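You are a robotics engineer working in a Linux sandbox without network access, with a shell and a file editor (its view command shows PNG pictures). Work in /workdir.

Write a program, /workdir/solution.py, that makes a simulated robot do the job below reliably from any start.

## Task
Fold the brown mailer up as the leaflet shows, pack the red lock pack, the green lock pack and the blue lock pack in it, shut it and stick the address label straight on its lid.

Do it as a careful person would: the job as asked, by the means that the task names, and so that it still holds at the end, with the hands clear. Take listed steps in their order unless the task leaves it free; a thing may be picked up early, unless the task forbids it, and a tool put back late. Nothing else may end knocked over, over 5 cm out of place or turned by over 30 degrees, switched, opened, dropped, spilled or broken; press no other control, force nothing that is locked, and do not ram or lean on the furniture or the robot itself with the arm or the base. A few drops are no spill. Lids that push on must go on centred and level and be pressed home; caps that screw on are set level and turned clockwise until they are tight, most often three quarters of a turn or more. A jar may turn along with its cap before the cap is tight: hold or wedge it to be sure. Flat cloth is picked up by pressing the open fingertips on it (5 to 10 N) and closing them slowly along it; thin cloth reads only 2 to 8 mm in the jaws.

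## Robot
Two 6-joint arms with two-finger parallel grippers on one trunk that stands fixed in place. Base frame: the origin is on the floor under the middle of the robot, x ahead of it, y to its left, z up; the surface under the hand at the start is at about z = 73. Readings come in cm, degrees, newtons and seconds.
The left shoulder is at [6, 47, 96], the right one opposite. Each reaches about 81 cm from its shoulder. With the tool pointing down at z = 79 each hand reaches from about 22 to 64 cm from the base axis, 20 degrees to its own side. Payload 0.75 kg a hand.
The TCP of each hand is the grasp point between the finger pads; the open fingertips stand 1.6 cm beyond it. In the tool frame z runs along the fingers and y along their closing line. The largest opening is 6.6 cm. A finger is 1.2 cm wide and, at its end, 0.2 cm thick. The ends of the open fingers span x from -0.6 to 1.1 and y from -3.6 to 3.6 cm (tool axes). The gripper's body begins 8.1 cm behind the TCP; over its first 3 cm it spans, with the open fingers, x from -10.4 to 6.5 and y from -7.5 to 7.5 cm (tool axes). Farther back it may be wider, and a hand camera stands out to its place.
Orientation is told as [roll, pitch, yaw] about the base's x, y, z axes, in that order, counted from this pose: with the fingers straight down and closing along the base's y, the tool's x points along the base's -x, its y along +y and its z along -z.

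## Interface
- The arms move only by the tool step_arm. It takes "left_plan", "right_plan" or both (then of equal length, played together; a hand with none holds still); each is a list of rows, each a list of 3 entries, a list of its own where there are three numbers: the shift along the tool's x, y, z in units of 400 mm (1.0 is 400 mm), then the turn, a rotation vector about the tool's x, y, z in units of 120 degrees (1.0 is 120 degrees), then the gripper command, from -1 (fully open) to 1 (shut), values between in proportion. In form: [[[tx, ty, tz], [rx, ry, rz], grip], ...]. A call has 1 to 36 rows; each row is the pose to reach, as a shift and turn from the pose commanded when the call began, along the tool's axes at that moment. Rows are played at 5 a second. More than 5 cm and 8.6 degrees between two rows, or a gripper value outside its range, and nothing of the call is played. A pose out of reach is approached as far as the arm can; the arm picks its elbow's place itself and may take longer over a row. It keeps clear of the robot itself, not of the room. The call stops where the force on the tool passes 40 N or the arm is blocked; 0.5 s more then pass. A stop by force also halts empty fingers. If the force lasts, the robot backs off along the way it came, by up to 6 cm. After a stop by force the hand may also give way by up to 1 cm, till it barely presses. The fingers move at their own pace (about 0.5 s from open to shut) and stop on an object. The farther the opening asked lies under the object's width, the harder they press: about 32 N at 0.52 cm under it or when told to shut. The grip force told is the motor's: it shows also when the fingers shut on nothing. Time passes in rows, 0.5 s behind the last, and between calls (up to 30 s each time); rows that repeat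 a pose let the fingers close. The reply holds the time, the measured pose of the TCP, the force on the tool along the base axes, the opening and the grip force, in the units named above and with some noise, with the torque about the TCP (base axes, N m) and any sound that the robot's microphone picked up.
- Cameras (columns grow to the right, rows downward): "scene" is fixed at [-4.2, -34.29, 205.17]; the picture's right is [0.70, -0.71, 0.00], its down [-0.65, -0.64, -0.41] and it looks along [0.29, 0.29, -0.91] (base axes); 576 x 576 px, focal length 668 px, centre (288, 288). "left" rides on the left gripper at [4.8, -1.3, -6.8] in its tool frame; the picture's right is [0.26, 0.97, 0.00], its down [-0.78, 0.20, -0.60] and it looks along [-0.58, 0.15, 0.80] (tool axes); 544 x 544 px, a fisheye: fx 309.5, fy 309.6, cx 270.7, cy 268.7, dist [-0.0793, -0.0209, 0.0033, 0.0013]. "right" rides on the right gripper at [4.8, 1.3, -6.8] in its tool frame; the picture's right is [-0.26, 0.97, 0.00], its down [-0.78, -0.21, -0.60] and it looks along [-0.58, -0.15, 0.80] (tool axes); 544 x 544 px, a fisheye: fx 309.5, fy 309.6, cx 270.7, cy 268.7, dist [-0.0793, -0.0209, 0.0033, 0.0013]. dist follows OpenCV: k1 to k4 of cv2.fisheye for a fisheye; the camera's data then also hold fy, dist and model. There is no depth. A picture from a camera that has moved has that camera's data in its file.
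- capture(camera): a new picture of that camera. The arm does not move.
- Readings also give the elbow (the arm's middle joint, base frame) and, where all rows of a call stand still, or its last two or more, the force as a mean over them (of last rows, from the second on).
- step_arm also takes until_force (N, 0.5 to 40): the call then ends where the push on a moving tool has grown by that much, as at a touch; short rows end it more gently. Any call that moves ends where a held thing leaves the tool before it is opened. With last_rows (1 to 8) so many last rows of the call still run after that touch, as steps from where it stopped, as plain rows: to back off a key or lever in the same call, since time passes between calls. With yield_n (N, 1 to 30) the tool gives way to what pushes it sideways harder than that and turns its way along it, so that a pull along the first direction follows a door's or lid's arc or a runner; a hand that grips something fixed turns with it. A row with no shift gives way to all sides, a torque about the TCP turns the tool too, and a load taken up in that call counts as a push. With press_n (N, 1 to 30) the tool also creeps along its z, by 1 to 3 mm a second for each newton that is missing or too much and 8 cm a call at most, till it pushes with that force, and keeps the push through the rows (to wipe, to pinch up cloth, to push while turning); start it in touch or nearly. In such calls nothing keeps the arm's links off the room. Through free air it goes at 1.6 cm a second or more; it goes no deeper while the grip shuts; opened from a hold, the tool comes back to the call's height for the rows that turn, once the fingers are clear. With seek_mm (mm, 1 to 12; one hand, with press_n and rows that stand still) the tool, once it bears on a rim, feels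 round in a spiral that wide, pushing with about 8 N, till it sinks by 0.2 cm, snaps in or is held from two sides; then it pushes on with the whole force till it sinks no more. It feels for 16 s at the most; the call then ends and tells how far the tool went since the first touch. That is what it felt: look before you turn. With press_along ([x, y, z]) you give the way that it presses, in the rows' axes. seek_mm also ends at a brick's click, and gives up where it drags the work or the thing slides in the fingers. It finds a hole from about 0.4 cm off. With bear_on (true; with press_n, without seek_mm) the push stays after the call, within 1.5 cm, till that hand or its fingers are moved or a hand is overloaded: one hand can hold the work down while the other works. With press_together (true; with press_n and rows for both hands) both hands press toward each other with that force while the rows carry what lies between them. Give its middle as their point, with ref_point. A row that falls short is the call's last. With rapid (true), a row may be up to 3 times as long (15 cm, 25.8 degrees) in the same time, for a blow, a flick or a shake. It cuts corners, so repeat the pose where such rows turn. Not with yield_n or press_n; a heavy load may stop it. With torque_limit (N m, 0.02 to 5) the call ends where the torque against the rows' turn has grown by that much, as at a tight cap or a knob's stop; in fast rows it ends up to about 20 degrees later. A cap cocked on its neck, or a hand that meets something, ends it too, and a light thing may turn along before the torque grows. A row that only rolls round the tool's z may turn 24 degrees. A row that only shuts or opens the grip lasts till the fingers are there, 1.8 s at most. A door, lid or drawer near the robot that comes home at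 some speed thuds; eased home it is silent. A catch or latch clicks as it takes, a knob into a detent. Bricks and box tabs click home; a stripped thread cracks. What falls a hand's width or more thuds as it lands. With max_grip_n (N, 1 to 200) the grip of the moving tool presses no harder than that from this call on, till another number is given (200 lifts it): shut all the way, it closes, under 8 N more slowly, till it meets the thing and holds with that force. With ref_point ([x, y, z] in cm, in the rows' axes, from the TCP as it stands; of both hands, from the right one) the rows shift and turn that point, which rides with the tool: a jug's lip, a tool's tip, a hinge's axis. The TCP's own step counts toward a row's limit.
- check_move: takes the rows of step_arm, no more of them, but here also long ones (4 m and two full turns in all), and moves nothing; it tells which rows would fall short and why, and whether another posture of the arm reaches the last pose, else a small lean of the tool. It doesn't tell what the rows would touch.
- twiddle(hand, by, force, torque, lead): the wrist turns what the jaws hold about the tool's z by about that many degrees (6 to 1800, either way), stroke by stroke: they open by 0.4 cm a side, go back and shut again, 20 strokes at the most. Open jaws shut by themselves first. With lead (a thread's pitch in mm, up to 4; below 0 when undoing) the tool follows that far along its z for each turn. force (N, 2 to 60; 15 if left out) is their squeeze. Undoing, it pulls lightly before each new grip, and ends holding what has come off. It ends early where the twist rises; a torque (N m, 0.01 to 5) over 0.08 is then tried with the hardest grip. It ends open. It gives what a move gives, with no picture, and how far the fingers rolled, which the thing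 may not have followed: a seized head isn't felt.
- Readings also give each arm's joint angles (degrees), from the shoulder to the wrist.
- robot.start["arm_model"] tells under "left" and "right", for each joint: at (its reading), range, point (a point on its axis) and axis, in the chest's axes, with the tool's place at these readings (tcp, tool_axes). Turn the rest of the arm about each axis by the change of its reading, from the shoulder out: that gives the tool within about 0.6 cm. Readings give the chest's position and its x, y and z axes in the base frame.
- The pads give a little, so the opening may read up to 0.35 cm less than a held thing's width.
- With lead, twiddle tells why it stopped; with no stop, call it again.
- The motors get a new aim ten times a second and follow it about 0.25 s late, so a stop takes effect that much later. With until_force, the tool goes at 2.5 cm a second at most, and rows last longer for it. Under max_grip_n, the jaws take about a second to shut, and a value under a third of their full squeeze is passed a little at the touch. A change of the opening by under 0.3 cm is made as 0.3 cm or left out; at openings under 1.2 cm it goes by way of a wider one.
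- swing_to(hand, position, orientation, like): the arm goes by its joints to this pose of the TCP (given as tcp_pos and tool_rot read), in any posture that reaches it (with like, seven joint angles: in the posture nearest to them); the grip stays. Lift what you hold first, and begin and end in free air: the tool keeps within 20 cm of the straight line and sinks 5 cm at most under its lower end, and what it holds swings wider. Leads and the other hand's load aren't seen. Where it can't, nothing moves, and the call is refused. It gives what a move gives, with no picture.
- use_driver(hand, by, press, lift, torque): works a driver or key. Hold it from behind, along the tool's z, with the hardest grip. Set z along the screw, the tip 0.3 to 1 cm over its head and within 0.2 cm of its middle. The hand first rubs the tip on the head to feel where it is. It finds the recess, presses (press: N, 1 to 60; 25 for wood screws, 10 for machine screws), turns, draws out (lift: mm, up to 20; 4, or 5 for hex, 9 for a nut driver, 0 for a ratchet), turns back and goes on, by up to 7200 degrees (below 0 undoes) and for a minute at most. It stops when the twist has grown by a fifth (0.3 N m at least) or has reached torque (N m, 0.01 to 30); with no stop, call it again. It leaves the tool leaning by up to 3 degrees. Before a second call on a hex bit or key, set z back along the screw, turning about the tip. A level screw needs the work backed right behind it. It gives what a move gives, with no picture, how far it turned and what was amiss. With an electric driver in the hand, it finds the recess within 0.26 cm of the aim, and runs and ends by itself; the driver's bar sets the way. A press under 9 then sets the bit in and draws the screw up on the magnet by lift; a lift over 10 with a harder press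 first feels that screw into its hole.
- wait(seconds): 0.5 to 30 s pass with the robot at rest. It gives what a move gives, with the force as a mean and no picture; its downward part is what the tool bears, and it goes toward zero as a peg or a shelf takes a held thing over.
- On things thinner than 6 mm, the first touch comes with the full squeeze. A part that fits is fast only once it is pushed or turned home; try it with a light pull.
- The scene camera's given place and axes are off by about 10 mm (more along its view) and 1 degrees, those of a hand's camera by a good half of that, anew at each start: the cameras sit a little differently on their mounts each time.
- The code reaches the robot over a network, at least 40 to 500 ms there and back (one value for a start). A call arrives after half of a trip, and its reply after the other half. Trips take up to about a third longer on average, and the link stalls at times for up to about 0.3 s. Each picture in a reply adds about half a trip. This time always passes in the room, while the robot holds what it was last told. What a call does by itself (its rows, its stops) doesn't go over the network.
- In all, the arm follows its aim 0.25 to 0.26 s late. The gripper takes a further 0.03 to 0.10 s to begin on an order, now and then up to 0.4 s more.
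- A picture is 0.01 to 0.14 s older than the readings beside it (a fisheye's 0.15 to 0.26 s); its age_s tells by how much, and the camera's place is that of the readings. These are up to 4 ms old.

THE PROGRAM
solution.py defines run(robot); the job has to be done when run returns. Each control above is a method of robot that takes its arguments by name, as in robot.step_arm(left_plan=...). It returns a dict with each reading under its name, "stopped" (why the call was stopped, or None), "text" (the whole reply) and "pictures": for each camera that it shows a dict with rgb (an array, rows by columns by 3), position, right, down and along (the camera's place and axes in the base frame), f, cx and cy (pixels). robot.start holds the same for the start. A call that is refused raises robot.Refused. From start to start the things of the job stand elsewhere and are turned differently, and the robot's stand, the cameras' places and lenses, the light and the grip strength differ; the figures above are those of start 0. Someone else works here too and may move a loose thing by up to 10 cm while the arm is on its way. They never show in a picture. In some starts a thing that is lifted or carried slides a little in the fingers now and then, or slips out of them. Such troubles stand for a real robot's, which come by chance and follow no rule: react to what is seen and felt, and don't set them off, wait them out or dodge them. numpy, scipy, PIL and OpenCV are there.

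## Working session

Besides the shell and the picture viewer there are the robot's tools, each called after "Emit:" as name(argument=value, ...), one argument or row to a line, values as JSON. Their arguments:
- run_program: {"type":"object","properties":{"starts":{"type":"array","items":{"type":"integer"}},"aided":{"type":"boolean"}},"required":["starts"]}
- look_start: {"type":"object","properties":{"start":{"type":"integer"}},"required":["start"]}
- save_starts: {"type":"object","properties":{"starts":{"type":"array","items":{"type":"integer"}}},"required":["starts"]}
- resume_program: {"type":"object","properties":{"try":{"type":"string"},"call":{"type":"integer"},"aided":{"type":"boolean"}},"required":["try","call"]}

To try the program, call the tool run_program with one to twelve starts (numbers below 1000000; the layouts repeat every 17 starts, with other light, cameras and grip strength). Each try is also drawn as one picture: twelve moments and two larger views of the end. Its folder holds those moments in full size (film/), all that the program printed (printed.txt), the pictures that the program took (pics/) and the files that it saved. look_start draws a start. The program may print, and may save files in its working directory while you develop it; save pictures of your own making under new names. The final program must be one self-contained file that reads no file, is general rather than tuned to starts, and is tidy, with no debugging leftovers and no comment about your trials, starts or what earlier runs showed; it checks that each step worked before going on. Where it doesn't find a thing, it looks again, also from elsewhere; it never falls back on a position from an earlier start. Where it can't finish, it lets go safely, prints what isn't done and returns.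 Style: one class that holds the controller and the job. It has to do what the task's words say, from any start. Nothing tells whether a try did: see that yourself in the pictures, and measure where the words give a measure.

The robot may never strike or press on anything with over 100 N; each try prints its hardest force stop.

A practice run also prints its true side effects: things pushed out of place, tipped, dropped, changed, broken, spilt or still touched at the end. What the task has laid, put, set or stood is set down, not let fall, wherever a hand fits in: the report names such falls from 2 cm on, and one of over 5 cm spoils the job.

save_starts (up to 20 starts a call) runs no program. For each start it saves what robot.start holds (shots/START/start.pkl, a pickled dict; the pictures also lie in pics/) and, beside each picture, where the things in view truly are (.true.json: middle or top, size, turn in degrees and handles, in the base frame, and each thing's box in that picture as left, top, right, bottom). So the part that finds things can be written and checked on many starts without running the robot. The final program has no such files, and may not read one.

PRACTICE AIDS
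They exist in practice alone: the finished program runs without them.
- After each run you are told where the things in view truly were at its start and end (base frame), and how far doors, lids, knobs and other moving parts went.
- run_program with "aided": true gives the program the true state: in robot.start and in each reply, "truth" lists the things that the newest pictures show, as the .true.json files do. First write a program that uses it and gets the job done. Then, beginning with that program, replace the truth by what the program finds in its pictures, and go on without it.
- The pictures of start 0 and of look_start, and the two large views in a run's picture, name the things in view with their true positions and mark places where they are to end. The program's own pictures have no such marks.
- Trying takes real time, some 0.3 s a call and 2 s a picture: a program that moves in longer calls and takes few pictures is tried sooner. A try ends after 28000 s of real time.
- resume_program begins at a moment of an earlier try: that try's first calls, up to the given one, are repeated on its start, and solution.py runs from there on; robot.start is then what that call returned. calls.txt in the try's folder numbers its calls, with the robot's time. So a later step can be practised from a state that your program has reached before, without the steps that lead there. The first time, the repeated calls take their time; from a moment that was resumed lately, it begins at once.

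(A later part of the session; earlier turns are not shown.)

```bash
cd /workdir; cat src/20_vision.py src/25_things.py
```

```text
    # ------------------------------------------------------------------ pictures

    @staticmethod
    def camera_pose(shot):
        axes = np.stack([shot['right'], shot['down'], shot['along']], 1)
        return frame(Rotation.from_matrix(axes).as_matrix(), shot['position'])

    def picture(self, hand):
        return self.develop(hand, self.robot.capture(camera=hand)['pictures'][hand])

    def develop(self, hand, shot):
        """A view: the picture, its camera's true pose, its colours and what the hands may hide."""
        joints = self.joints(hand, self.camera_pose(shot) @ inverse(self.mount[hand]))
        view = dict(hand=hand, joints=joints, lens=np.array(shot['dist']), rgb=shot['rgb'],
                    focus=np.array([shot['f'], shot['fy']]), centre=np.array([shot['cx'], shot['cy']]))
        self.place_camera(view)
        smooth = np.log(gaussian_filter(shot['rgb'].astype(np.float32), (0.8, 0.8, 0)) + 4)
        view['light'] = smooth.mean(-1)
        view['hidden'] = self.hidden_by_hands(view)
        tint = np.stack([smooth[..., 0] - smooth[..., 2], smooth[..., 0] - smooth[..., 1]], -1)
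        if hand not in self.grey:
            self.grey[hand] = self.table_tint(view, tint)
        warm, red = np.moveaxis(tint - self.grey[hand], -1, 0)
        view['warm'], view['red'] = warm, red
        view['card'] = (np.clip((warm - 0.08) / 0.24, 0, 1) * np.clip((0.62 * warm + 0.14 - red) / 0.08, 0, 1)
                        * np.clip((view['light'] - 2.9) / 0.3, 0, 1))
        return view

    def place_camera(self, view):
        hand = view['hand']
        view['pose'] = self.forward(hand, view['joints'] + self.offset[hand]) @ self.mount[hand] @ self.mount_error[hand]

    def table_tint(self, view, tint):
        """The colour cast of this camera, from the greyer part of what lies on the table."""
        spots = np.array([[x, y, TABLE] for x in range(20, 60) for y in range(-30, 30)])
        pixels = self.project(view, spots)
        clear = (self.sample(view['hidden'], pixels, 1) < 0.5) & (self.sample(view['light'], pixels) > 4.2)
        tints = np.stack([self.sample(tint[..., k], pixels[clear]) for k in range(2)], 1)
        return np.median(tints[tints[:, 0] < np.percentile(tints[:, 0], 10) + 0.15], axis=0)

    @staticmethod
    def project(view, points, pose=None):
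        seen = carry(inverse(view['pose'] if pose is None else pose), points)
        radius = np.hypot(seen[..., 0], seen[..., 1]) + 1e-9
        angle = np.arctan2(radius, seen[..., 2])
        near = np.minimum(angle, 1.3)
        bent = near * np.polyval(np.r_[view['lens'][::-1], 1], near * near) + angle - near
        return view['centre'] + view['focus'] * seen[..., :2] * (bent / radius)[..., None]

    @staticmethod
    def rays(view, pixels):
        """Directions in the base frame along which these pixels look."""
        flat = (np.asarray(pixels, float) - view['centre']) / view['focus']
        bent = np.linalg.norm(flat, axis=-1, keepdims=True) + 1e-9
        angles = np.linspace(0, 1.3, 200)
        angle = np.interp(bent, angles * np.polyval(np.r_[view['lens'][::-1], 1], angles ** 2), angles)
        return np.concatenate([flat / bent * np.sin(angle), np.cos(angle)], -1) @ view['pose'][:3, :3].T

    @staticmethod
    def sample(image, pixels, beyond=0.0):
        return map_coordinates(image, [pixels[..., 1], pixels[..., 0]], order=1, cval=beyond)

    @staticmethod
    def hand_blocks(width, body=True):
        """The corners of the convex blocks that make up a hand, in its tool frame."""
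        def block(*levels):
            return np.array([[x, y, z] for xs, ys, z in levels for x in xs for y in ys])

        blocks = []
        for s in (1, -1):
            tip = ((-0.3, 0.8), s * (width / 2 + np.array([0, 0.2])), 1.6)
            root = ((-2.7, 2.7), s * (width / 2 + np.array([0.4, 2.8])), -5.3)
            slide = ((-2.7, 2.7), s * (width / 2 + np.array([-1.0, 3.6])), -7.8)
            blocks += [block(tip, root), block(root, slide)]
        if body:
            blocks += [block(((-2.5, 2), (-7.6, 7.6), -7.8), ((-2.5, 2), (-7.6, 7.6), -10.6)),
                       block(((2, 6.6), (-3, 3), -6.8), ((2, 6.6), (-3, 3), -10.5)),
                       block(((-11.8, -2), (-2.4, 2.4), -9.2), ((-11.8, -2), (-2.4, 2.4), -14.3)),
                       block(((-3.5, 3.5), (-3.5, 3.5), -10.6), ((-3.5, 3.5), (-3.5, 3.5), -24))]
        return blocks

    def hidden_by_hands(self, view):
        """A mask of what the hands or the robot's platform may cover, and of the picture's dark rim."""
        hand, mask = view['hand'], np.zeros(view['rgb'].shape[:2], np.uint8)
        own = view['pose'] @ inverse(self.mount[hand] @ self.mount_error[hand])
        blocks = [carry(own, block) for block in self.hand_blocks(self.now[hand + '_width'], body=False)]
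        blocks += [carry(self.tool(OTHER[hand]), block) for block in self.hand_blocks(self.now[OTHER[hand] + '_width'])]
        blocks += [np.array([[x, y + dy, z] for x in (8, 18) for dy in (0, 10) for z in (77.5, 83.7)])
                   for y in range(-50, 50, 10)]
        shares = np.linspace(0, 1, 7)[:, None, None, None]
        for block in blocks:
            points = (block[:, None] * shares + block[None] * (1 - shares)).reshape(-1, 3)
            ahead = unit(carry(inverse(view['pose']), points))[:, 2] > 0.25
            if ahead.sum() > 2:
                cv2.fillConvexPoly(mask, cv2.convexHull(self.project(view, points[ahead]).astype(np.int32)), 1)
        rows, columns = np.indices(mask.shape)
        mask[np.hypot(columns - view['centre'][0], rows - view['centre'][1]) > 292] = 1
        return cv2.dilate(mask, np.ones((13, 13), np.uint8)).astype(np.float32)

    # ------------------------------------------------------------------ the mailer in pictures

    def prepare_blank(self):
        """A map of which panel lies where on the flat blank, and sample points along all outlines."""
        self.panel_map = np.full((1280, 1280), -1, np.int16)
        rim = []
        for index, (_, _, _, outline) in enumerate(PANELS.values()):
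            outline = np.array(outline, float)
            cv2.fillPoly(self.panel_map, [np.round((outline[:, ::-1] + 32) * 20).astype(np.int32)], index)
            for a, b in zip(outline, np.roll(outline, -1, 0)):
                length = np.linalg.norm(b - a)
                if length > 1.2:
                    rim += [[index, *(a + (b - a) * share / length), CARD / 2, *(b - a) / length, 0]
                            for share in np.linspace(0.4, length - 0.4, int(length / 0.55))]
        rim = np.array(rim)
        self.rings = [np.array([[*np.add(a, np.subtract(b, a) * share), CARD / 2] for a, b in zip(outline, outline[1:] + outline[:1])
                                for share in (0, 0.25, 0.5, 0.75)]) for *_, outline in PANELS.values()]
        self.rim_panel, self.rim_point, self.rim_along = rim[:, 0].astype(int), rim[:, 1:4], rim[:, 4:]

    @staticmethod
    def panel_poses(box, fold):
        """For each panel, the pose that takes the flat blank's coordinates to where it is."""
        poses = {'base': box}
        for name, (parent, crease, (x, y), _) in list(PANELS.items())[1:]:
            pivot, cross = np.array([x * crease, y * crease, CARD / 2]), np.array([[0, 0, -x], [0, 0, -y], [x, y, 0]])
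            rotation = np.eye(3) + sin(fold[name]) * cross + (1 - cos(fold[name])) * cross @ cross
            poses[name] = poses[parent] @ frame(rotation, pivot - rotation @ pivot)
        return np.array(list(poses.values()))

    def first_hit(self, poses, eye, directions):
        """For each ray, the index of the nearest panel that it meets (-1 for none) and how far off that is."""
        hit, depth = np.full(len(directions), -1), np.full(len(directions), np.inf)
        for index, pose in enumerate(poses):
            start, along = (eye - pose[:3, 3]) @ pose[:3, :3], directions @ pose[:3, :3]
            reach = (CARD / 2 - start[2]) / (along[:, 2] + 1e-9)
            cells = np.clip((start[:2] + reach[:, None] * along[:, :2] + 32) * 20 + 0.5, 0, 1279).astype(int)
            met = (self.panel_map[cells[:, 0], cells[:, 1]] == index) & (reach > 0) & (reach < depth)
            hit[met], depth[met] = index, reach[met]
        return hit, depth

    @staticmethod
    def placed(poses, panels, points):
        return np.einsum('nij,nj->ni', poses[panels, :3, :3], points) + poses[panels, :3, 3]

    def contour(self, view, poses):
        """The card's visible edges: panel, point on the blank, pixel, outward normal, and whether free of card behind."""
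        eye, panels = view['pose'][:3, 3], self.rim_panel
        points = self.placed(poses, panels, self.rim_point)
        along = np.einsum('nij,nj->ni', poses[panels, :3, :3], self.rim_along)
        sight = unit(points - eye)
        across = unit(np.cross(along, sight))
        (one, near), (two, far) = (self.first_hit(poses, eye, unit(sight + s * 0.013 * across)) for s in (1, -1))
        flip = one == panels
        across[flip] *= -1
        beyond, gap = np.where(flip, two, one), np.where(flip, far, near) - np.linalg.norm(points - eye, axis=1)
        normals = poses[:, :3, 2]
        flush = (beyond >= 0) & (np.abs((normals[panels] * normals[beyond]).sum(1)) > 0.93) & (np.abs(gap) < 1.0)
        keep = ((one == panels) != (two == panels)) & ~flush & (gap > -0.8)
        flat = self.rim_point + np.sign((normals[panels] * across).sum(1))[:, None] * [0, 0, CARD / 2]
        points = self.placed(poses, panels, flat)
        pixels = self.project(view, points)
        tangent = unit(self.project(view, points + 0.05 * along) - pixels)
        normal = tangent[:, ::-1] * [1, -1]
        normal *= np.sign(((self.project(view, points + 0.05 * across) - pixels) * normal).sum(1))[:, None]
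        keep &= self.sample(view['hidden'], pixels, 1) < 0.5
        return panels[keep], flat[keep], pixels[keep], normal[keep], beyond[keep] < 0

    def match_edges(self, view, poses, reach):
        """Where the picture shows each predicted edge, searched along its normal."""
        panels, flat, pixels, normal, free = self.contour(view, poses)
        steps = np.arange(-reach - 4, reach + 4.1, 0.5)
        line = pixels[:, None] + steps[:, None] * normal[:, None]
        card, light = self.sample(view['card'], line), self.sample(view['light'], line)
        covered = self.sample(view['hidden'], line, 1) > 0.5
        outline = 0.5 * (card[:, :-16] - card[:, 16:]) * 0.5 + 0.4 * (card[:, 4:-12] - card[:, 12:-4])
        outline += 0.35 * (card[:, 6:-10] - card[:, 10:-6])
        inner = np.minimum(np.abs(light[:, 6:-10] - light[:, 10:-6]) * 4, 1) * np.minimum(card[:, 2:-14], card[:, 14:-2])
        score = np.where(free[:, None], outline, inner) * ~covered[:, 8:-8]
        best = (score * (1 - 0.4 * (steps[8:-8] / reach) ** 2)).argmax(1)
        found = score[np.arange(len(best)), best] > np.where(free, 0.4, 0.25)
        return dict(panels=panels, flat=flat, normal=normal, free=free, found=found,
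                    pixels=pixels + steps[8:-8][best][:, None] * normal)

    def track(self, views, box, fold, loose=None, box_spread=3.0, camera_spread=(0.3, 0.08), reaches=(16, 10, 6, 4, 3)):
        """Fit the box's place, the loose creases (name: spread) and a small error of each camera to the edges.

        Gives the box, the creases, the cameras' poses and the last matches, with how far off each is.
        """
        loose = loose or {}
        spread = np.r_[box_spread * np.array([1, 1, 4]), list(loose.values()),
                       np.tile(np.repeat(camera_spread, 3), len(views))]

        def unpack(x):
            x = x * spread
            angles = {**fold, **{name: fold[name] + change for name, change in zip(loose, x[3:])}}
            errors = x[3 + len(loose):].reshape(-1, 6)
            cameras = [view['pose'] @ frame(turn(e[:3]), e[3:]) for view, e in zip(views, errors)]
            return box @ frame(turn([0, 0, x[2]]), [x[0], x[1], 0]), angles, cameras

        def misses(x):
            place, angles, cameras = unpack(x)
            poses = self.panel_poses(place, angles)
            return np.concatenate([((self.project(view, self.placed(poses, m['panels'], m['flat']), camera)
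                                     - m['pixels']) * m['normal']).sum(1)
                                   for view, camera, m in zip(views, cameras, matches)])

        x = np.zeros(len(spread))
        for reach in reaches:
            place, angles, cameras = unpack(x)
            poses = self.panel_poses(place, angles)
            matches = [self.match_edges({**view, 'pose': camera}, poses, reach) for view, camera in zip(views, cameras)]
            edges = {key: np.concatenate([m[key] for m in matches]) for key in ('panels', 'free', 'found')}
            miss = misses(x)
            slope = np.stack([(misses(x + 1e-3 * step) - miss) * 1e3 for step in np.eye(len(x))], 1)
            scale, step = max(1.0, reach / 4), np.zeros(len(x))
            for _ in range(8):
                weight = edges['found'] * np.where(edges['free'], 1, 0.4) / (1 + ((miss + slope @ step) / scale) ** 2)
                weighted = slope.T * weight / (3 * scale) ** 2
                step = -np.linalg.solve(weighted @ slope + np.eye(len(x)), weighted @ miss + x)
            x = x + step
        edges['miss'] = np.abs(misses(x))
        edges['good'] = edges['found'] & (edges['miss'] < 2)
        return (*unpack(x), edges)

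    def search(self, views, fold, around, span, turns, grain):
        """The place of the box, within a span of a guess, that best covers the brown in the views."""
        poses, probes = self.panel_poses(around, fold), []
        for view in views:
            panels, flat, pixels, normal, free = self.contour({**view, 'hidden': 0 * view['hidden']}, poses)
            take = np.flatnonzero(free)[::max(1, free.sum() // 70)]
            points = self.placed(poses, panels[take], flat[take])
            depth = np.linalg.norm(points - view['pose'][:3, 3], axis=1, keepdims=True)
            outward = unit(self.rays(view, pixels[take] + 2 * normal[take]) - self.rays(view, pixels[take]))
            inside, outside = (carry(inverse(around), points + s * outward * (0.6 * grain + 0.01 * depth)) for s in (-1, 1))
            evidence = np.where(view['hidden'] > 0.5, 0, 2 * view['card'] - 1)
            probes.append((view, gaussian_filter(evidence, 2), inside, outside))
        steps = np.arange(-span, span + 0.01, grain)
        shifts = np.array([[x, y, 0] for x in steps for y in steps])
        best, most = around, -np.inf
        for yaw in turns:
            turned, score = around @ frame(turn([0, 0, yaw])), 0
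            for view, evidence, inside, outside in probes:
                card, clear = (self.sample(evidence, self.project(view, carry(turned, points) + shifts[:, None]))
                               for points in (inside, outside))
                score = score + (card + np.minimum(card, -clear)).sum(1)
            if score.max() > most:
                best, most = frame(None, shifts[score.argmax()]) @ turned, score.max()
        return best

    def cover(self, views, box, fold):
        """How many more brown pixels than others the mailer would cover in these views."""
        points = [carry(pose, ring) for pose, ring in zip(self.panel_poses(box, fold), self.rings)]
        ends, total = np.cumsum([len(ring) for ring in self.rings])[:-1], 0.0
        for view in views:
            mask = np.zeros(view['card'].shape, np.uint8)
            for ring in np.split(np.round(self.project(view, np.concatenate(points)) * 4).astype(np.int32), ends):
                cv2.fillPoly(mask, [ring], 1, shift=2)
            total += ((2 * view['card'] - 1) * (1 - view['hidden']))[mask > 0].sum()
        return total

    def scan(self, views, box, fold, name):
        """The angle of a crease that suits the outline in the views best; in doubt, the nearest to the expected one."""
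        angles = np.r_[fold[name], np.arange(0, 126, 5.0)]
        covers = [self.cover(views, box, {**fold, name: angle}) - 4 * abs(angle - fold[name]) for angle in angles]
        return angles[np.argmax(covers)]

    # ------------------------------------------------------------------ calibration

    def calibrate(self):
        """Find the flat blank, and from views of it the joints' offsets and the cameras' seats."""
        stations = (([33, 17, 92], [0, 10, 0]), ([31, 14, 85], [0, 0, -45]), ([32, 13, 85], [32, 0, 0]),
                    ([33, 17, 85], [25, 0, 90]), ([31, 18, 85], [0, 0, 75]))
        views = []
        for point, angles in stations:
            self.move(**{hand: self.tip(hand, np.subtract(point, TABLE * UP), angles, OPEN, place=FLOOR)
                         for hand in SIDE}, pace=4.0, rest=2)
            views += [self.picture(hand) for hand in SIDE]
        if not self.adjust(views):
            raise Failed('the flat mailer was not found')
        return views

    def adjust(self, views):
        self.box = self.search(views[:2], self.fold, on_table(28, 0, 5), 18, range(-48, 49, 6), 2.0)
        sightings = []
        for view in views:
            start = self.search([view], self.fold, self.box, 3, range(-9, 10, 3), 0.75)
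            _, _, (camera,), edges = self.track([view], start, self.fold, box_spread=1e-3, camera_spread=(3, 1),
                                                reaches=(24, 20, 14, 9, 6, 4, 3))
            if edges['good'].sum() > max(40, 0.4 * len(edges['good'])):
                sightings.append((view, inverse(start) @ camera))
        spread = np.tile([1, 1, 1, 2.5, 1.5, 1.5, 0.5, 0.5, 0.5, 0.35, 0.35, 0.35], 2)

        def misses(x):
            self.box, found = on_table(*x[:3]), []
            for hand, values in zip(SIDE, x[3:].reshape(2, 12)):
                self.offset[hand], self.mount_error[hand] = values[:6], frame(turn(values[6:9]), values[9:])
            for view, seen in sightings:
                self.place_camera(view)
                error = view['pose'] @ inverse(self.box @ seen)
                below = np.r_[view['pose'][:2, 3] + 6 * view['pose'][:2, 2], TABLE]
                found += [*(carry(error, below) - below) / 0.1, *turn_of(error[:3, :3]) / 0.4]
            return np.r_[found, x[3:] / spread]

        fit = least_squares(misses, np.r_[self.box[:2, 3], heading(self.box), np.zeros(24)], loss='soft_l1')
        errors = np.linalg.norm(misses(fit.x)[:-24].reshape(-1, 6), axis=1)
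        return all(sum(view['hand'] == hand and error < 5 for (view, _), error in zip(sightings, errors)) >= 4
                   for hand in SIDE)


    # ------------------------------------------------------------------ packs and label in pictures

    @staticmethod
    def paint(view, colour):
        """Where the picture shows a pack's colour."""
        warm, red = view['warm'], view['red']
        mask = {'red': (red > 0.7) & (warm > 0.7), 'green': (red < -0.4) & (warm - red > 0.1),
                'blue': (warm < -0.55) & (warm - red < -0.25)}[colour]
        mask = (mask & (view['hidden'] < 0.5) & (view['light'] > 2.6)).astype(np.uint8)
        return cv2.morphologyEx(mask, cv2.MORPH_OPEN, np.ones((2, 2), np.uint8), anchor=(0, 0)) & mask

    def on_level(self, view, pixels, height):
        """The points that these pixels show, if they lie this high over the table."""
        eye, rays = view['pose'][:3, 3], self.rays(view, pixels)
        return eye + rays * ((TABLE + height - eye[2]) / np.minimum(rays[..., 2:], -1e-3))

    def see_pack(self, view, colour, level=0.0):
        """A pack's pose from its outline and how well that is seen, or None."""
        pixels = np.argwhere(self.paint(view, colour))[:, ::-1]
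        spots = self.on_level(view, pixels, level + 1.5)
        near = (spots[:, 0] > 14) & (spots[:, 0] < 72) & (spots[:, 1] > -28) & (spots[:, 1] < 44)
        pixels, spots, found = pixels[near], spots[near], []
        while len(pixels) > 40 and len(found) < 3:
            part = np.linalg.norm(spots - np.median(spots[np.linalg.norm(spots - spots[0], axis=1) < 9], 0), axis=1) < 7
            part[0] = True
            if part.sum() > 40:
                found.append(self.fit_pack(view, pixels[part], spots[part].mean(0), level))
            pixels, spots = pixels[~part], spots[~part]
        return max((sight for sight in found if sight[1] > 0), key=lambda sight: sight[1], default=None)

    def fit_pack(self, view, pixels, middle, level):
        def filled(points):
            hull = cv2.convexHull(np.round(points * 8).astype(np.int32))
            return cv2.fillConvexPoly(np.zeros(view['hidden'].shape, np.uint8), hull, 1, shift=3)

        def pose(x):
            return frame(turn([0, 0, x[2]]), [x[0], x[1], TABLE + level])

        def outline(x):
            return self.project(view, carry(pose(x), corners(PACK)))

        seen, clear = filled(pixels), view['hidden'] < 0.5
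        rim = np.argwhere(seen > cv2.erode(seen, np.ones((3, 3), np.uint8)))[::2, ::-1]
        free = self.sample(cv2.dilate(view['hidden'], np.ones((7, 7), np.uint8)), rim) < 0.5

        def misses(x):
            miss = outside(outline(x), rim)
            return np.r_[np.where(free, miss, np.maximum(miss, 0)), 0.3 * (x[:2] - middle[:2])]

        x = min((least_squares(misses, [*middle[:2], yaw], loss='soft_l1', x_scale=[1, 1, 15], max_nfev=20)
                 for yaw in (0, 60, 120)), key=lambda fit: fit.cost).x
        model = filled(outline(x))
        overlap = (seen & model)[clear].sum() / max(1, (seen | model)[clear].sum())
        shown = model[clear].sum() / max(1, model.sum())
        return pose(x), (overlap > 0.78 and shown > 0.5) * overlap * shown ** 3 * np.sqrt(model.sum())

    def see_packs(self, views, colours=COLOURS):
        """Note the best sighting of each pack in these views; gives the colours that were seen."""
        seen = []
        for colour in colours:
            sights = [sight for sight in (self.see_pack(view, colour) for view in views) if sight]
            if sights:
                self.packs[colour] = max(sights, key=lambda sight: sight[1])[0]
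                seen.append(colour)
        return seen
```

```bash
cd /workdir; cat src/40_packs.py; cat exp/e23.py; cat exp/e21.py; cat exp/e18.py; cat exp/common.py; cat lib/dev.py; cat mk.sh o.sh lib/view.py lib/chk.py
```

```text
    # ------------------------------------------------------------------ handling the packs

    def pack_grasp(self, pack, yaw, pitch, height=0.0, width=OPEN):
        return self.tip('left', [0, 0, 0.7 + height], [0, pitch, yaw], width, place=pack)

    def choose_grasp(self, pack, goals):
        """The grasp (yaw, pitch) and the first of the goals that the left hand reaches with it."""
        def cost(place, yaw, pitch):
            pose = self.pack_grasp(place, yaw, pitch)[0]
            x, y, z = carry(pose, np.concatenate(self.hand_blocks(OPEN))).T
            leaflet = np.minimum(x - 60 - 0.3 * (z - TABLE), min(27, place[1, 3]) - y).max()
            return self.strain('left', pose) + 0.3 * max(0, leaflet)

        grasps = [(yaw, pitch) for pitch in (0, 12, -12, 25, -25, 35, -35) for yaw in (0, 180)]
        costs = {grasp: cost(pack, *grasp) + abs(grasp[1]) / 200 for grasp in grasps}
        options = []
        for goal in goals:
            for grasp in sorted(grasps, key=costs.get)[:6]:
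                options.append((costs[grasp] + cost(goal, *grasp), grasp, goal))
                if options[-1][0] < 0.3:
                    return options[-1][1:]
        return min(options, key=lambda option: option[0])[1:]

    def pick(self, colour, goals):
        """Take up a pack so that it can be set on one of the goals; gives the grasp and that goal."""
        for _ in range(3):
            grasp, goal = self.choose_grasp(self.packs[colour], goals)
            before = self.packs[colour]
            self.move(left=self.pack_grasp(before, *grasp, 8), pace=4.0, rest=2)
            sight = self.see_pack(self.picture('left'), colour, before[2, 3] - TABLE)
            if sight is None:
                self.find_packs([colour])
                continue
            pack = sight[0] if sight[0][:3, 0] @ before[:3, 0] > 0 else sight[0] @ frame(turn([0, 0, 180]))
            self.packs[colour] = pack
            if np.max(np.divide(apart(pack, before), [2, 15])) > 1:
                continue
            self.go(left=self.pack_grasp(pack, *grasp, 2.2))
            self.move(left=self.pack_grasp(pack, *grasp), pace=1.5)
            self.grip('left', 3.5)
            held = abs(self.now['left_width'] - PACK[1]) < 0.6
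            if held and self.move(left=self.pack_grasp(pack, *grasp, 3, 3.5), touching=True):
                return grasp, goal
            self.grip('left', OPEN)
            self.rise('left', 6)
        raise Failed(f'the {colour} pack could not be picked up')

    def set_down(self, colour, grasp, goal, width=OPEN):
        """Lower the held pack on its goal and let go."""
        done = (self.go(left=self.pack_grasp(goal, *grasp, 2.6, 3.5))
                and self.move(left=self.pack_grasp(goal, *grasp, -0.1, 3.5), pace=1.0, touching=True))
        self.grip('left', width)
        self.packs[colour] = goal
        self.rise('left', 7)
        return done

    def find_packs(self, colours=COLOURS):
        """Look over the table with the left hand till these packs have been seen."""
        missing = list(colours)
        for point, angles in (([38, 20, 20], [0, 10, 0]), ([50, 18, 18], [0, 15, 0]), ([30, 24, 16], [0, 0, 0]),
                              ([44, 24, 20], [10, -3, 70]), ([36, 4, 24], [10, 10, 0])):
            self.move(left=self.tip('left', point, angles, OPEN, place=FLOOR), pace=4.0, rest=2)
            seen = self.see_packs([self.picture('left')], missing)
            missing = [colour for colour in missing if colour not in seen]
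            if not missing:
                return
        raise Failed(f'the {missing[0]} pack was not found')

    def clearance(self, place, zones, colour):
        """The gap between a pack at this place and the zones, and that between its grasp and the other packs."""
        rim = carry(place, [[x, y, 0] for x in np.linspace(-3.6, 3.6, 5) for y in (-2.4, 0, 2.4)])
        wide = np.r_[rim, carry(place, [[x, y, 0] for x in (-1.2, 1.2) for y in (-4.0, 4.0)])]
        others = [carry(pack, corners(PACK + [0, 1.5, 0])) for name, pack in self.packs.items() if name != colour]
        return (min(outside(zone, rim).min() for zone in zones),
                min(outside(other, wide).min() for other in others))

    def parking_spots(self, colour, zones):
        """Places for a pack outside the zones, the farthest into the table's far left corner first."""
        spots = []
        for yaw in (0, 90):
            depth = PACK[yaw // 90] / 2
            for x in np.arange(59.5 - depth, 24, -1.0):
                for y in np.arange(self.leftmost, -5, -1.0):
                    spot = on_table(x, y, yaw)
                    if min(self.clearance(spot, zones, colour)) > 0.2:
                        spots.append(spot)
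        spots.sort(key=lambda spot: -spot[1, 3] - 0.5 * spot[0, 3])
        piles = [frame(None, PACK[2] * UP) @ pack for name, pack in self.packs.items()
                 if name != colour and self.clearance(pack, zones, name)[0] > -0.5 and not self.covered(name)]
        return [spot @ frame(turn([0, 0, yaw])) for spot in spots[:8] or piles for yaw in (0, 180)]

    def covered(self, colour):
        """Whether another pack lies on this one."""
        gaps = [pack[:3, 3] - self.packs[colour][:3, 3] for pack in self.packs.values()]
        return any(gap[2] > 1 and np.hypot(*gap[:2]) < 5 for gap in gaps)

    def make_room(self, zones):
        """Carry the packs that lie in these zones to free places."""
        for _ in range(8):
            crowding = [colour for colour in COLOURS if self.clearance(self.packs[colour], zones, colour)[0] < -0.5]
            if not crowding:
                return
            colour = max(crowding, key=lambda name: self.packs[name][0, 3])
            spots = self.parking_spots(colour, zones)
            if not spots:
                raise Failed(f'there is no room to put the {colour} pack aside')
            if not self.set_down(colour, *self.pick(colour, spots)):
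                self.find_packs([colour])
        raise Failed('the packs could not be put aside')

    @staticmethod
    def work_zones(line):
        """What the blank and the hands sweep while it is folded with its middle on this y."""
        return [np.array([[x, y] for x in xs for y in (-40, line + reach)])
                for xs, reach in (((10, 51.5), 24.5), ((22, 50.5), 33), ((10, 58), 9))]
def script(j):
    if j.stage=='back':
        for h in SIDE: j.open_side(h)
        j.mark('caught')
    if j.stage=='caught':
        for h in SIDE:
            j.clamp(OTHER[h],(-1.2,14.0),4.8); j.sweep_ear(h,'front'); j.sweep_ear(h,'back'); j.unhold(OTHER[h],(0,0,12)); j.park()
            j.look(loose={f'{h} front ear':15,f'{h} back ear':15,'front':5,'back':5,'left inner':4,'right inner':4}); j.mark(h+' ears')
    h='right'; o='left'
    if j.stage=='right ears':
        j.hold(o,(-1,1.5),(18,-6,-90),15,above=10); j.raise_side(h); j.unhold(o,(0,0,10)); j.park(o); j.peek(o); j.mark('over')
    for a in [(5.8,5.6,3,4.6),(5.9,3.9,0,3.9),(6.9,2.8,0,2.8),(7.8,2.3,0,1.8),(8.4,2.3,0,1.0)]:
        j.move(**{h:j.claw(h,*a)},pace=1,touching=True); j.where(h,-1,a); j.peek(h)
    j.grip(h,0.3); j.where(h,-1); j.peek(h,o,tag='shut'); j.mark('pinched')
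def script(j):
    S={h:(1,18.5) for h in SIDE}
    if j.stage=='wing':
        j.clamp('right'); j.swing_back_wall(95); j.unhold('right'); j.park(); j.look(loose={'back':15,'left wing':8,'lid':4}); j.mark('half')
    if j.stage=='half':
        j.bring(37.5,S); j.look(loose={'back':10}); j.mark('half2')
    if j.stage=='half2':
        for k in range(4):
            peak=j.fold['front']+j.roll_up('right',j.box@frame(turn([0,0,-90])),(3.2,12.2),6.3,40,pitch=12,gap=0.4)
            j.fold['front']=max(j.fold['front'],0.5*(peak-13)); j.park('right'); j.look(loose={'front':8,'back':5})
            if j.fold['front']>11: break
        j.mark('front0')
    if j.stage=='front0':
        j.hold('left',(2.5,2.5),(26,5,-78),15); j.sweep_front_wall(150); j.unhold('left',(0,4,10)); j.park(); j.look(loose={'front':15,'back':5}); j.peek('scene'); j.mark('front'); assert j.fold['front']>60
    if j.stage=='front':
        j.clamp('right'); j.swing_back_wall(153); j.unhold('right'); j.park(); j.look(loose={'back':15,'left wing':8,'lid':4,'front':5}); j.mark('back')
def script(j):
    V=j.calibrate(); say(j.see_packs([v for v in V if v['hand']=='left'])); j.mark('cal')
    j.leftmost=max(p[1,3] for p in j.packs.values()); j.line=min(1,j.leftmost-19.5); say('line',j.line)
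    j.find_packs(); j.make_room(j.work_zones(j.line)); j.park(); j.look(); j.mark('room')
    j.bring(27.7,{h:(9,12) for h in SIDE}); j.mark('placed')
    j.open_wing(); j.mark('wing')
    j.swing_back_wall(72,((0.2,5),(0,0,-90))); j.look(loose={'back':15,'left wing':8,'lid':4}); j.peek('scene'); j.mark('half')
def true_line(j):
    l=j.truth['address label']; lab=on_table(*l['centre'][:2],l['yaw']+90)
    return max(-9,carry(lab,corners([12,12,7])+[3.9,0,0])[:,1].max()+24)
"""Practice harness: logging, truth, resuming."""
import pickle, glob, copy, builtins, time, traceback, numpy as np
from scipy.spatial.transform import Rotation
np.set_printoptions(precision=2,suppress=True,linewidth=200)
def say(*a):
    with open('out.txt','a') as f: builtins.print(*a,file=f)
SKIP=('at','watch','wanted','truth','trace','robot','now','panel_map','rim_panel','rim_point','rim_along','rings','log','marks')
SHORT={'front wall':'front','back wall':'back','tuck flap':'tuck','lid wing':'wing','outer wall':'outer','wall top':'top','inner wall':'inner'}
def short(n):
    n=n.replace('brown mailer ','')
    for k,v in SHORT.items(): n=n.replace(k,v)
    return n
class Proxy:
    def __init__(s,r): s.r=r; s.start=r.start; s.Refused=r.Refused; s.calls=0; s.last=None; s.job=None
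    def __getattr__(s,k):
        f=getattr(s.r,k)
        def g(**kw):
            o=f(**kw); s.calls+=1; s.last=o
            if 'clock' in o: s.reading=o
            for t in o.get('truth') or []: s.job.truth[short(t['name'])]=t
            if k!='capture':
                extra=[l[:170] for l in o['text'].split('\n') if l.strip() and not l.startswith(('clock','left_','right_','chest','left joints','right joints','stops so'))]
                if extra and k!='check_move': say(f'   !{s.calls} [{o.get("clock")}]',*extra)
            return o
        return g
def harness(Job,G):
    class Dev(Job):
        def __init__(s,robot):
            p=Proxy(robot); p.job=s; s.truth={}; s.log=[]; s.trace=[]; s.marks=[]; s.stage=None; s.verbose=False; s.wanted=[]; s.watch=None
            if robot.start.get('clock',0)>0:
                s.robot=p; s.now=robot.start; s.prepare_blank(); key=s.key(); best=None
                for f in sorted(glob.glob('/workdir/runs/*/marks.pkl')):
                    for k,calls,st in pickle.load(open(f,'rb')):
                        d=np.abs(k-key).max()
                        if best is None or d<=best[0]+1e-9: best=(d,calls,st,f)
                s.force={h:np.zeros(3) for h in G['SIDE']}; s.bend={h:np.zeros(6) for h in G['SIDE']}; s.__dict__.update(best[2]); p.calls=best[1]; say('resumed',round(best[0],2),best[3][14:-10],s.stage)
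            else: super().__init__(p)
            for t in robot.start.get('truth') or []: s.truth[short(t['name'])]=t
        def play(s,rows,**kw):
            if s.verbose:
                cmd={}
                for h in rows[0]:
                    q=s.joints(h); cmd[h]=[]
                    for r in rows: q=s.solve(h,r[h][0],q); cmd[h].append(q)
            ok=super().play(rows,**kw)
            s.check(rows)
            if s.watch: s.watch()
            if s.verbose: s.trace.append(dict(ok=ok,cmd=cmd,q={h:s.joints(h) for h in cmd},aim=dict(s.aim),sag=dict(s.sag),slack=dict(s.slack),F={h:s.now[h+'_contact_force']+s.now[h+'_torque'] for h in cmd}))
            return ok
        def lead(s,hand,pose,force):
            c=super().lead(hand,pose,force); s.wanted.append((hand,pose,G['apart'](s.aimed(hand),pose))); return c
        def check(s,rows):
            worst={}; n=len(rows[0])
            for i,(h,p,(d,a)) in enumerate(s.wanted):
                w=rows[min(i//n,len(rows)-1)][h][1]; B=s.hand_blocks(w); P=G['carry'](p,np.concatenate(B)); body=P[np.concatenate(B)[:,2]<0]
                for k,v in (('reach',d+a/5-0.15),('table',73.5-body[:,2].min()),('platform',np.minimum(19.5-P[:,0],85.2-P[:,2]).max()),('leaflet',np.minimum(P[:,0]-60.5-0.3*(P[:,2]-73),20-P[:,1]).max())):
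                    if v>0: worst[h[0]+' '+k]=round(float(max(v,worst.get(h[0]+' '+k,0))),1)
            if worst: say(f'   ?{s.robot.calls}',worst)
            s.wanted=[]
        def key(s): return np.r_[s.now['clock'],s.now['left_tcp_pos'],s.now['right_tcp_pos'],s.now['left_tool_rot'],s.now['right_tool_rot']]
        def mark(s,name):
            if 'clock' not in (s.robot.last or {'clock':0}): s.now=s.robot.wait(seconds=0.5)
            s.stage=name; say(f'== {name} @{s.robot.calls} t={s.now["clock"]}')
            s.marks.append((s.key(),s.robot.calls,copy.deepcopy({k:v for k,v in s.__dict__.items() if k not in SKIP})))
            pickle.dump(s.marks,open('marks.pkl','wb'))
        def picture(s,hand,tag=''):
            o=s.robot.capture(camera=hand); shot=o['pictures'][hand]
            s.log.append(dict(cam=hand,tag=tag or s.stage,pic=shot,truth=o.get('truth'),now={k:v for k,v in s.now.items() if k not in('pictures','truth','arm_model','text')},
                state=copy.deepcopy({k:v for k,v in s.__dict__.items() if k not in SKIP})))
            return s.develop(hand,shot) if hand!='scene' else None
        def peek(s,*cams,tag=''):
            fresh={}
            for c in cams:
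                s.picture(c,tag); fresh.update({short(t['name']):t for t in s.log[-1]['truth'] or []})
            b=s.truth['brown mailer']
            say(f'  pic{len(s.log)-1} {tag}:',', '.join(f"{k.replace('right ','R').replace('left ','L')} {t['now']:.0f}" for k,t in fresh.items() if 'now' in t and (abs(t['now'])>0.5)),'| box',*b['centre'],b['yaw']+90,'tilt',b['tilt'])
        def look(s,hands=('left','right'),loose=None,span=4,views=None):
            n=len(s.log); e=super().look(hands,loose,span,views); b=s.truth.get('brown mailer'); T={}
            for x in s.log[n:]: T.update({short(t['name']):t.get('now') for t in x['truth'] or []})
            err=np.r_[s.box[:2,3]-b['centre'][:2],G['heading'](s.box)-b['yaw']-90].round(1) if b and 'brown mailer' in T else ''
            say(f'  look{len(s.log)-1}',s.box[:2,3].round(1),round(G['heading'](s.box),1),'err',err,f"good {e['good'].sum()}/{len(e['good'])}",*[f"{k.replace('right ','R').replace('left ','L')} {s.fold[k]:.0f}/{T.get(k) if T.get(k) is None else round(T[k])}" for k in loose or {}])
            return e
        def true_box(s):
            b=s.truth['brown mailer']; s.box=G['on_table'](*b['centre'][:2],b['yaw']+90)
        def where(s,h,finger=0,tag=''):
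            d=s.tool(h)[:3,3]-s.aimed(h)[:3,3]
            say(f'  {tag} {h[0]} tip',s.tip_at(h,finger).round(2),'miss',d.round(2),'F',np.round(s.now[h+'_contact_force']),'w',s.now[h+'_width'])
        def finish(s):
            pickle.dump(s.log,open('log.pkl','wb')); pickle.dump(s.trace,open('trace.pkl','wb')); say(f'end @{s.robot.calls} t={s.now["clock"]}')
    return Dev
def launch(Job,G,robot,script):
    j=harness(Job,G)(robot)
    try: script(j)
    except Exception: say(traceback.format_exc()[-1500:])
    finally: j.finish()
def offline(Job,e):
    """A job object in the state of a logged picture."""
    j=Job.__new__(Job); j.prepare_blank(); j.__dict__.update(copy.deepcopy(e['state'])); j.now=e['now']; return j
#!/bin/bash
# mk.sh exp.py : build a practice solution from src/ and an experiment script
cd /workdir; cat src/[0-8]*.py > lib/job.py
if [ -n "$1" ]; then { cat lib/job.py; echo; echo "import sys; sys.path.insert(0,'/workdir/lib')"; echo "from dev import launch, say, short"; cat exp/common.py "$1"; echo "def run(robot): launch(MailerJob,globals(),robot,script)"; } > solution.py; python3 -m py_compile solution.py; fi
#!/bin/bash
d=$(ls -d /workdir/runs/* | tail -1); cat $d/out.txt; tail -n 8 $d/printed.txt
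import pickle,sys,glob,numpy as np,cv2
from PIL import Image, ImageDraw
def rundir(n=None):
    return sorted(glob.glob('/workdir/runs/*'))[-1] if n is None else glob.glob(f'/workdir/runs/{int(n):03d}_*')[0]
def log(n=None): return pickle.load(open(rundir(n)+'/log.pkl','rb'))
def sheet(ims,cols=4,size=None,names=None,out='/workdir/tmp/a.png'):
    size=size or 1600//cols
    t=[]
    for i,im in enumerate(ims):
        sc=size/max(im.shape[:2])
        a=cv2.resize(np.ascontiguousarray(im),None,fx=sc,fy=sc,interpolation=cv2.INTER_AREA if sc<1 else cv2.INTER_CUBIC)
        c=np.zeros((size if im.shape[0]>=im.shape[1] else a.shape[0],size,3),np.uint8); c[:min(size,a.shape[0]),:min(size,a.shape[1])]=a[:size,:size]
        cv2.putText(c,str(names[i] if names else i),(3,14),0,0.5,(255,255,0),1); t.append(c)
    H=max(x.shape[0] for x in t); t=[np.pad(x,((0,H-x.shape[0]),(0,0),(0,0))) for x in t]
    while len(t)%cols: t.append(np.zeros_like(t[0]))
    Image.fromarray(np.vstack([np.hstack(t[i:i+cols]) for i in range(0,len(t),cols)])).save(out)
def up(e,gamma=1):
    im=e['pic']['rgb']; im=im if e['cam']=='scene' else im[::-1,::-1]
    return im if gamma==1 else (255*(im/255.)**gamma).astype(np.uint8)
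if __name__=='__main__':
    a=sys.argv[1:]
    L=log(None if not a or a[0]=='-' else a[0])
    idx=eval(a[1]) if len(a)>1 else range(len(L))
    cols=int(a[2]) if len(a)>2 else 4
    size=int(a[3]) if len(a)>3 else None
    sheet([up(L[i],0.75) for i in idx],cols,size,names=[f"{i} {L[i]['cam']} {L[i]['tag']}" for i in idx])
"""Offline reach and clearance checks."""
import sys; sys.path.insert(0,'/workdir/lib')
import numpy as np, importlib, job, dev, view
from job import *
np.set_printoptions(precision=1,suppress=True,linewidth=200)
def make(x=28,y=-4.5,yaw=0,run=26):
    j=dev.offline(MailerJob,view.log(run)[0]); j.box=on_table(x,y,yaw); j.fold=dict.fromkeys(NAMES,0.0); j.line=y; return j
def panel_points(j):
    g=np.argwhere(j.panel_map[::6,::6]>=0); idx=j.panel_map[::6,::6][g[:,0],g[:,1]].astype(int)
    return idx,np.c_[g*6/20-32,np.full(len(g),0.15)]
def hulls(w): return [ConvexHull(b).equations for b in MailerJob.hand_blocks(w)]
BN=['f+','s+','f-','s-','rail','fish','d405','wrist']
def clear(j,pose,w,fold,box=None,limit=1.0):
    idx,P=panel_points(j); W=j.placed(j.panel_poses(j.box if box is None else box,fold),idx,P); T=carry(inverse(pose),W); out={}
    for n,H in zip(BN,hulls(w)):
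        d=(T@H[:,:3].T+H[:,3]).max(1)-0.15
        for k in np.unique(idx[d<limit]):
            out[f"{n}:{NAMES[k].replace('right ','R').replace('left ','L')}"]=round(float(d[idx==k].min()),1)
    return out
def hand_gap(a,wa,b,wb):
    pts=[]
    for B in MailerJob.hand_blocks(wa):
        s=np.linspace(0,1,6)[:,None,None,None]; pts.append((B[:,None]*s+B[None]*(1-s)).reshape(-1,3))
    T=carry(inverse(b)@a,np.concatenate(pts))
    return min((T@H[:,:3].T+H[:,3]).max(1).min() for H in hulls(wb))
def path(j,hand,steps,other=None,limit=0.8,q=None):
    """steps: (label, waypoint, fold)"""
    last=j.home(hand)[0]
    if q is None: q=j.solve(hand,last,np.array([45,15,85,0,80,45.0]))
    for label,(pose,w,*_),fold in steps:
        q=j.solve(hand,pose)
        last=pose; d,a=apart(j.forward(hand,q),pose)
        B=np.concatenate(j.hand_blocks(w)); P=carry(pose,B)
        plat=np.maximum(P[:,0]-18,P[:,2]-83.7).min()
        print(f"{label:>8} reach {d+a/5:.1f} q {q.round().astype(int)} table {P[B[:,2]<0,2].min()-73:.1f} plat {plat:.1f} xmax {P[:,0].max():.0f}",
              f"hands {hand_gap(pose,w,other[0],other[1]):.1f}" if other else '',clear(j,pose,w,{**j.fold,**fold},limit=limit))
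    return q
_C={}
def cloud(j,folds,skip=()):
    idx,P=panel_points(j); keep=~np.isin(idx,[NAMES.index(n) for n in skip])
    W=np.concatenate([j.placed(j.panel_poses(j.box,{**j.fold,**f}),idx[keep],P[keep]) for f in folds])
    return W[W[:,2]>73.6]
def gap(W,pose,w):
    w=round(w,1)
    if w not in _C: _C[w]=hulls(w)
    T=carry(inverse(pose),W); T=T[(np.abs(T[:,1])<11)&(T[:,2]<4)&(T[:,0]<9)]
    return min((T@H[:,:3].T+H[:,3]).max(1).min() for H in _C[w])-0.15 if len(T) else 9
def low(pose,w):
    B=np.concatenate(MailerJob.hand_blocks(w)); return carry(pose,B[B[:,2]<0])[:,2].min()-73
```

View /workdir/start0/pics/000_scene.png

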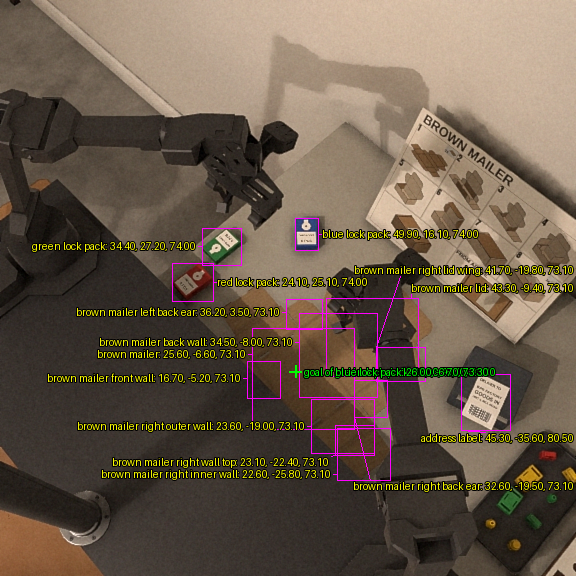

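```bash
cd /workdir; cat runs/048_start4/out.txt | tail -60; python3 lib/view.py 48 "range(len(L)-16,len(L))" 4 400
```

```text
resumed 0.02 045_start4 back
   roll 44 True 5.51
  look1 [38.1  1.3] 0.0 err [0.3 0.3 0. ] good 644/778 Linner 17/17
   roll 44 True 5.81
  look3 [38.4  2.2] 1.1 err [0.5 0.3 0.1] good 639/737 Rinner 10/13
   roll 44 True 5.61
  look5 [38.4  2.9] 1.6 err [ 0.4  0.4 -0.4] good 567/806 Rinner 25/25
== caught @203 t=470.6
   clamp right [0.22 0.26] 0.4 [np.float64(0.23), np.float64(0.29)] [-7.5, -8.3, 22.8] [0.14, -0.56, -0.22]
   ?208 {'l platform': 0.5, 'l reach': 0.2}
  look7 [38.3  2.8] 1.9 err [ 0.3  0.3 -0.1] good 683/793 Lfront ear 65/61 Lback ear 68/68 front 72/None back 73/None Linner 17/17 Rinner 26/25
== left ears @220 t=518.2
   clamp left [0.08 0.11] 0.3 [np.float64(0.04), np.float64(0.11)] [-10.3, 9.0, 29.5] [-0.01, -0.59, 0.23]
   ?225 {'r reach': 0.1}
   ?229 {'r leaflet': 1.6}
   ?230 {'r leaflet': 0.8}
  look9 [38.3  2.6] 1.6 err [ 0.2  0.2 -0.4] good 722/814 Rfront ear 76/76 Rback ear 71/70 front 74/None back 75/None Linner 18/17 Rinner 27/26
== right ears @237 t=566.0
   r tip [-0.51 21.29  2.93] miss [ 0.33 -0.94 -0.16] F [-4. -9. -1.] w 0.0
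  pic10 : Rinner 41, front 75, Rtop 1, Lfront ear 61, back 75, Lback ear 67, Rfront ear 76, Rback ear 70 | box 38.3 2.4 73.1 2.0 tilt 0
   r tip [-0.49 17.62  5.63] miss [ 0.32 -0.31  0.04] F [-0. -2. -5.] w 0.0
  pic11 : Rinner 66, front 75, Rtop 12, Lfront ear 61, Router 4, back 75, Rfront ear 76, Lback ear 67, Rback ear 70 | box 38.3 2.4 73.1 2.0 tilt 0
   r tip [-0.49 14.03  7.58] miss [ 0.32 -0.52 -0.22] F [-7. -9.  0.] w 1.02
  pic12 : Rinner 80, front 75, Rtop 12, Rfront ear 76, Lfront ear 61, Router 22, back 75, Rback ear 70, Lback ear 67 | box 38.3 2.4 73.1 2.0 tilt 0
   r tip [-0.6   8.92  7.91] miss [ 0.21 -0.31 -0.08] F [ -6. -10.   2.] w 4.01
  pic13 : Rinner 97, front 75, Rfront ear 76, Lfront ear 61, Router 18, Rback ear 70, Rtop 10, back 75, Lback ear 67 | box 38.3 2.4 73.1 2.0 tilt 0
  pic14 : Rinner 50, Rtop 1, Rfront ear 75, Router 7, Rback ear 70, Lwing 14, lid 9, Lfront ear 61 | box 39.5 9.2 73.1 -3.0 tilt 0
== over @252 t=598.4
  (5.8, 5.6, 3, 4.6) r tip [-0.78  5.94  5.4 ] miss [ 0.03 -0.14 -0.21] F [ -8. -10.   1.] w 4.59
  pic15 : Rinner 50, Rtop 1, Rfront ear 75, Router 7, Rback ear 70, Lwing 14, front 75, lid 9 | box 39.5 9.2 73.1 -3.0 tilt 0
  (5.9, 3.9, 0, 3.9) r tip [-0.94  5.94  3.87] miss [-0.14 -0.03 -0.03] F [ -7. -11.   2.] w 3.88
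  pic16 : Rinner 50, Rtop 1, Router 7, Rfront ear 75, Rback ear 70, Lwing 14, front 75, lid 9 | box 39.5 9.2 73.1 -3.0 tilt 0
  (6.9, 2.8, 0, 2.8) r tip [-0.8   6.85  2.81] miss [0.01 0.06 0.02] F [2. 2. 3.] w 2.79
  pic17 : Rinner 50, Rtop 1, Router 7, Rfront ear 75, Rback ear 70, Lwing 14, front 75, lid 9 | box 39.5 9.2 73.1 -3.0 tilt 0
  (7.8, 2.3, 0, 1.8) r tip [-0.76  7.75  2.31] miss [0.05 0.06 0.01] F [1. 2. 2.] w 1.8
  pic18 : Rinner 50, Rtop 1, Router 7, Rfront ear 75, Rback ear 70, Lwing 14, front 75, lid 9 | box 39.5 9.2 73.1 -3.0 tilt 0
  (8.4, 2.3, 0, 1.0) r tip [-0.85  8.45  2.17] miss [-0.04 -0.04 -0.13] F [ 6.  9. -6.] w 0.99
  pic19 : Rinner 49, Rtop 1, Router 7, Rfront ear 75, Rback ear 70, Lwing 14, front 75, lid 9 | box 39.5 9.2 73.1 -3.0 tilt 0
   r tip [-0.79  8.82  2.21] miss [ 0.01 -0.1  -0.09] F [ 8. 12. -7.] w 0.37
  pic21 shut: Rinner 49, Rtop 1, Router 7, Rfront ear 75, Rback ear 70, Lwing 14, front 75, lid 9 | box 39.5 9.2 73.1 -3.0 tilt 0
== pinched @266 t=611.2
end @266 t=611.2
```

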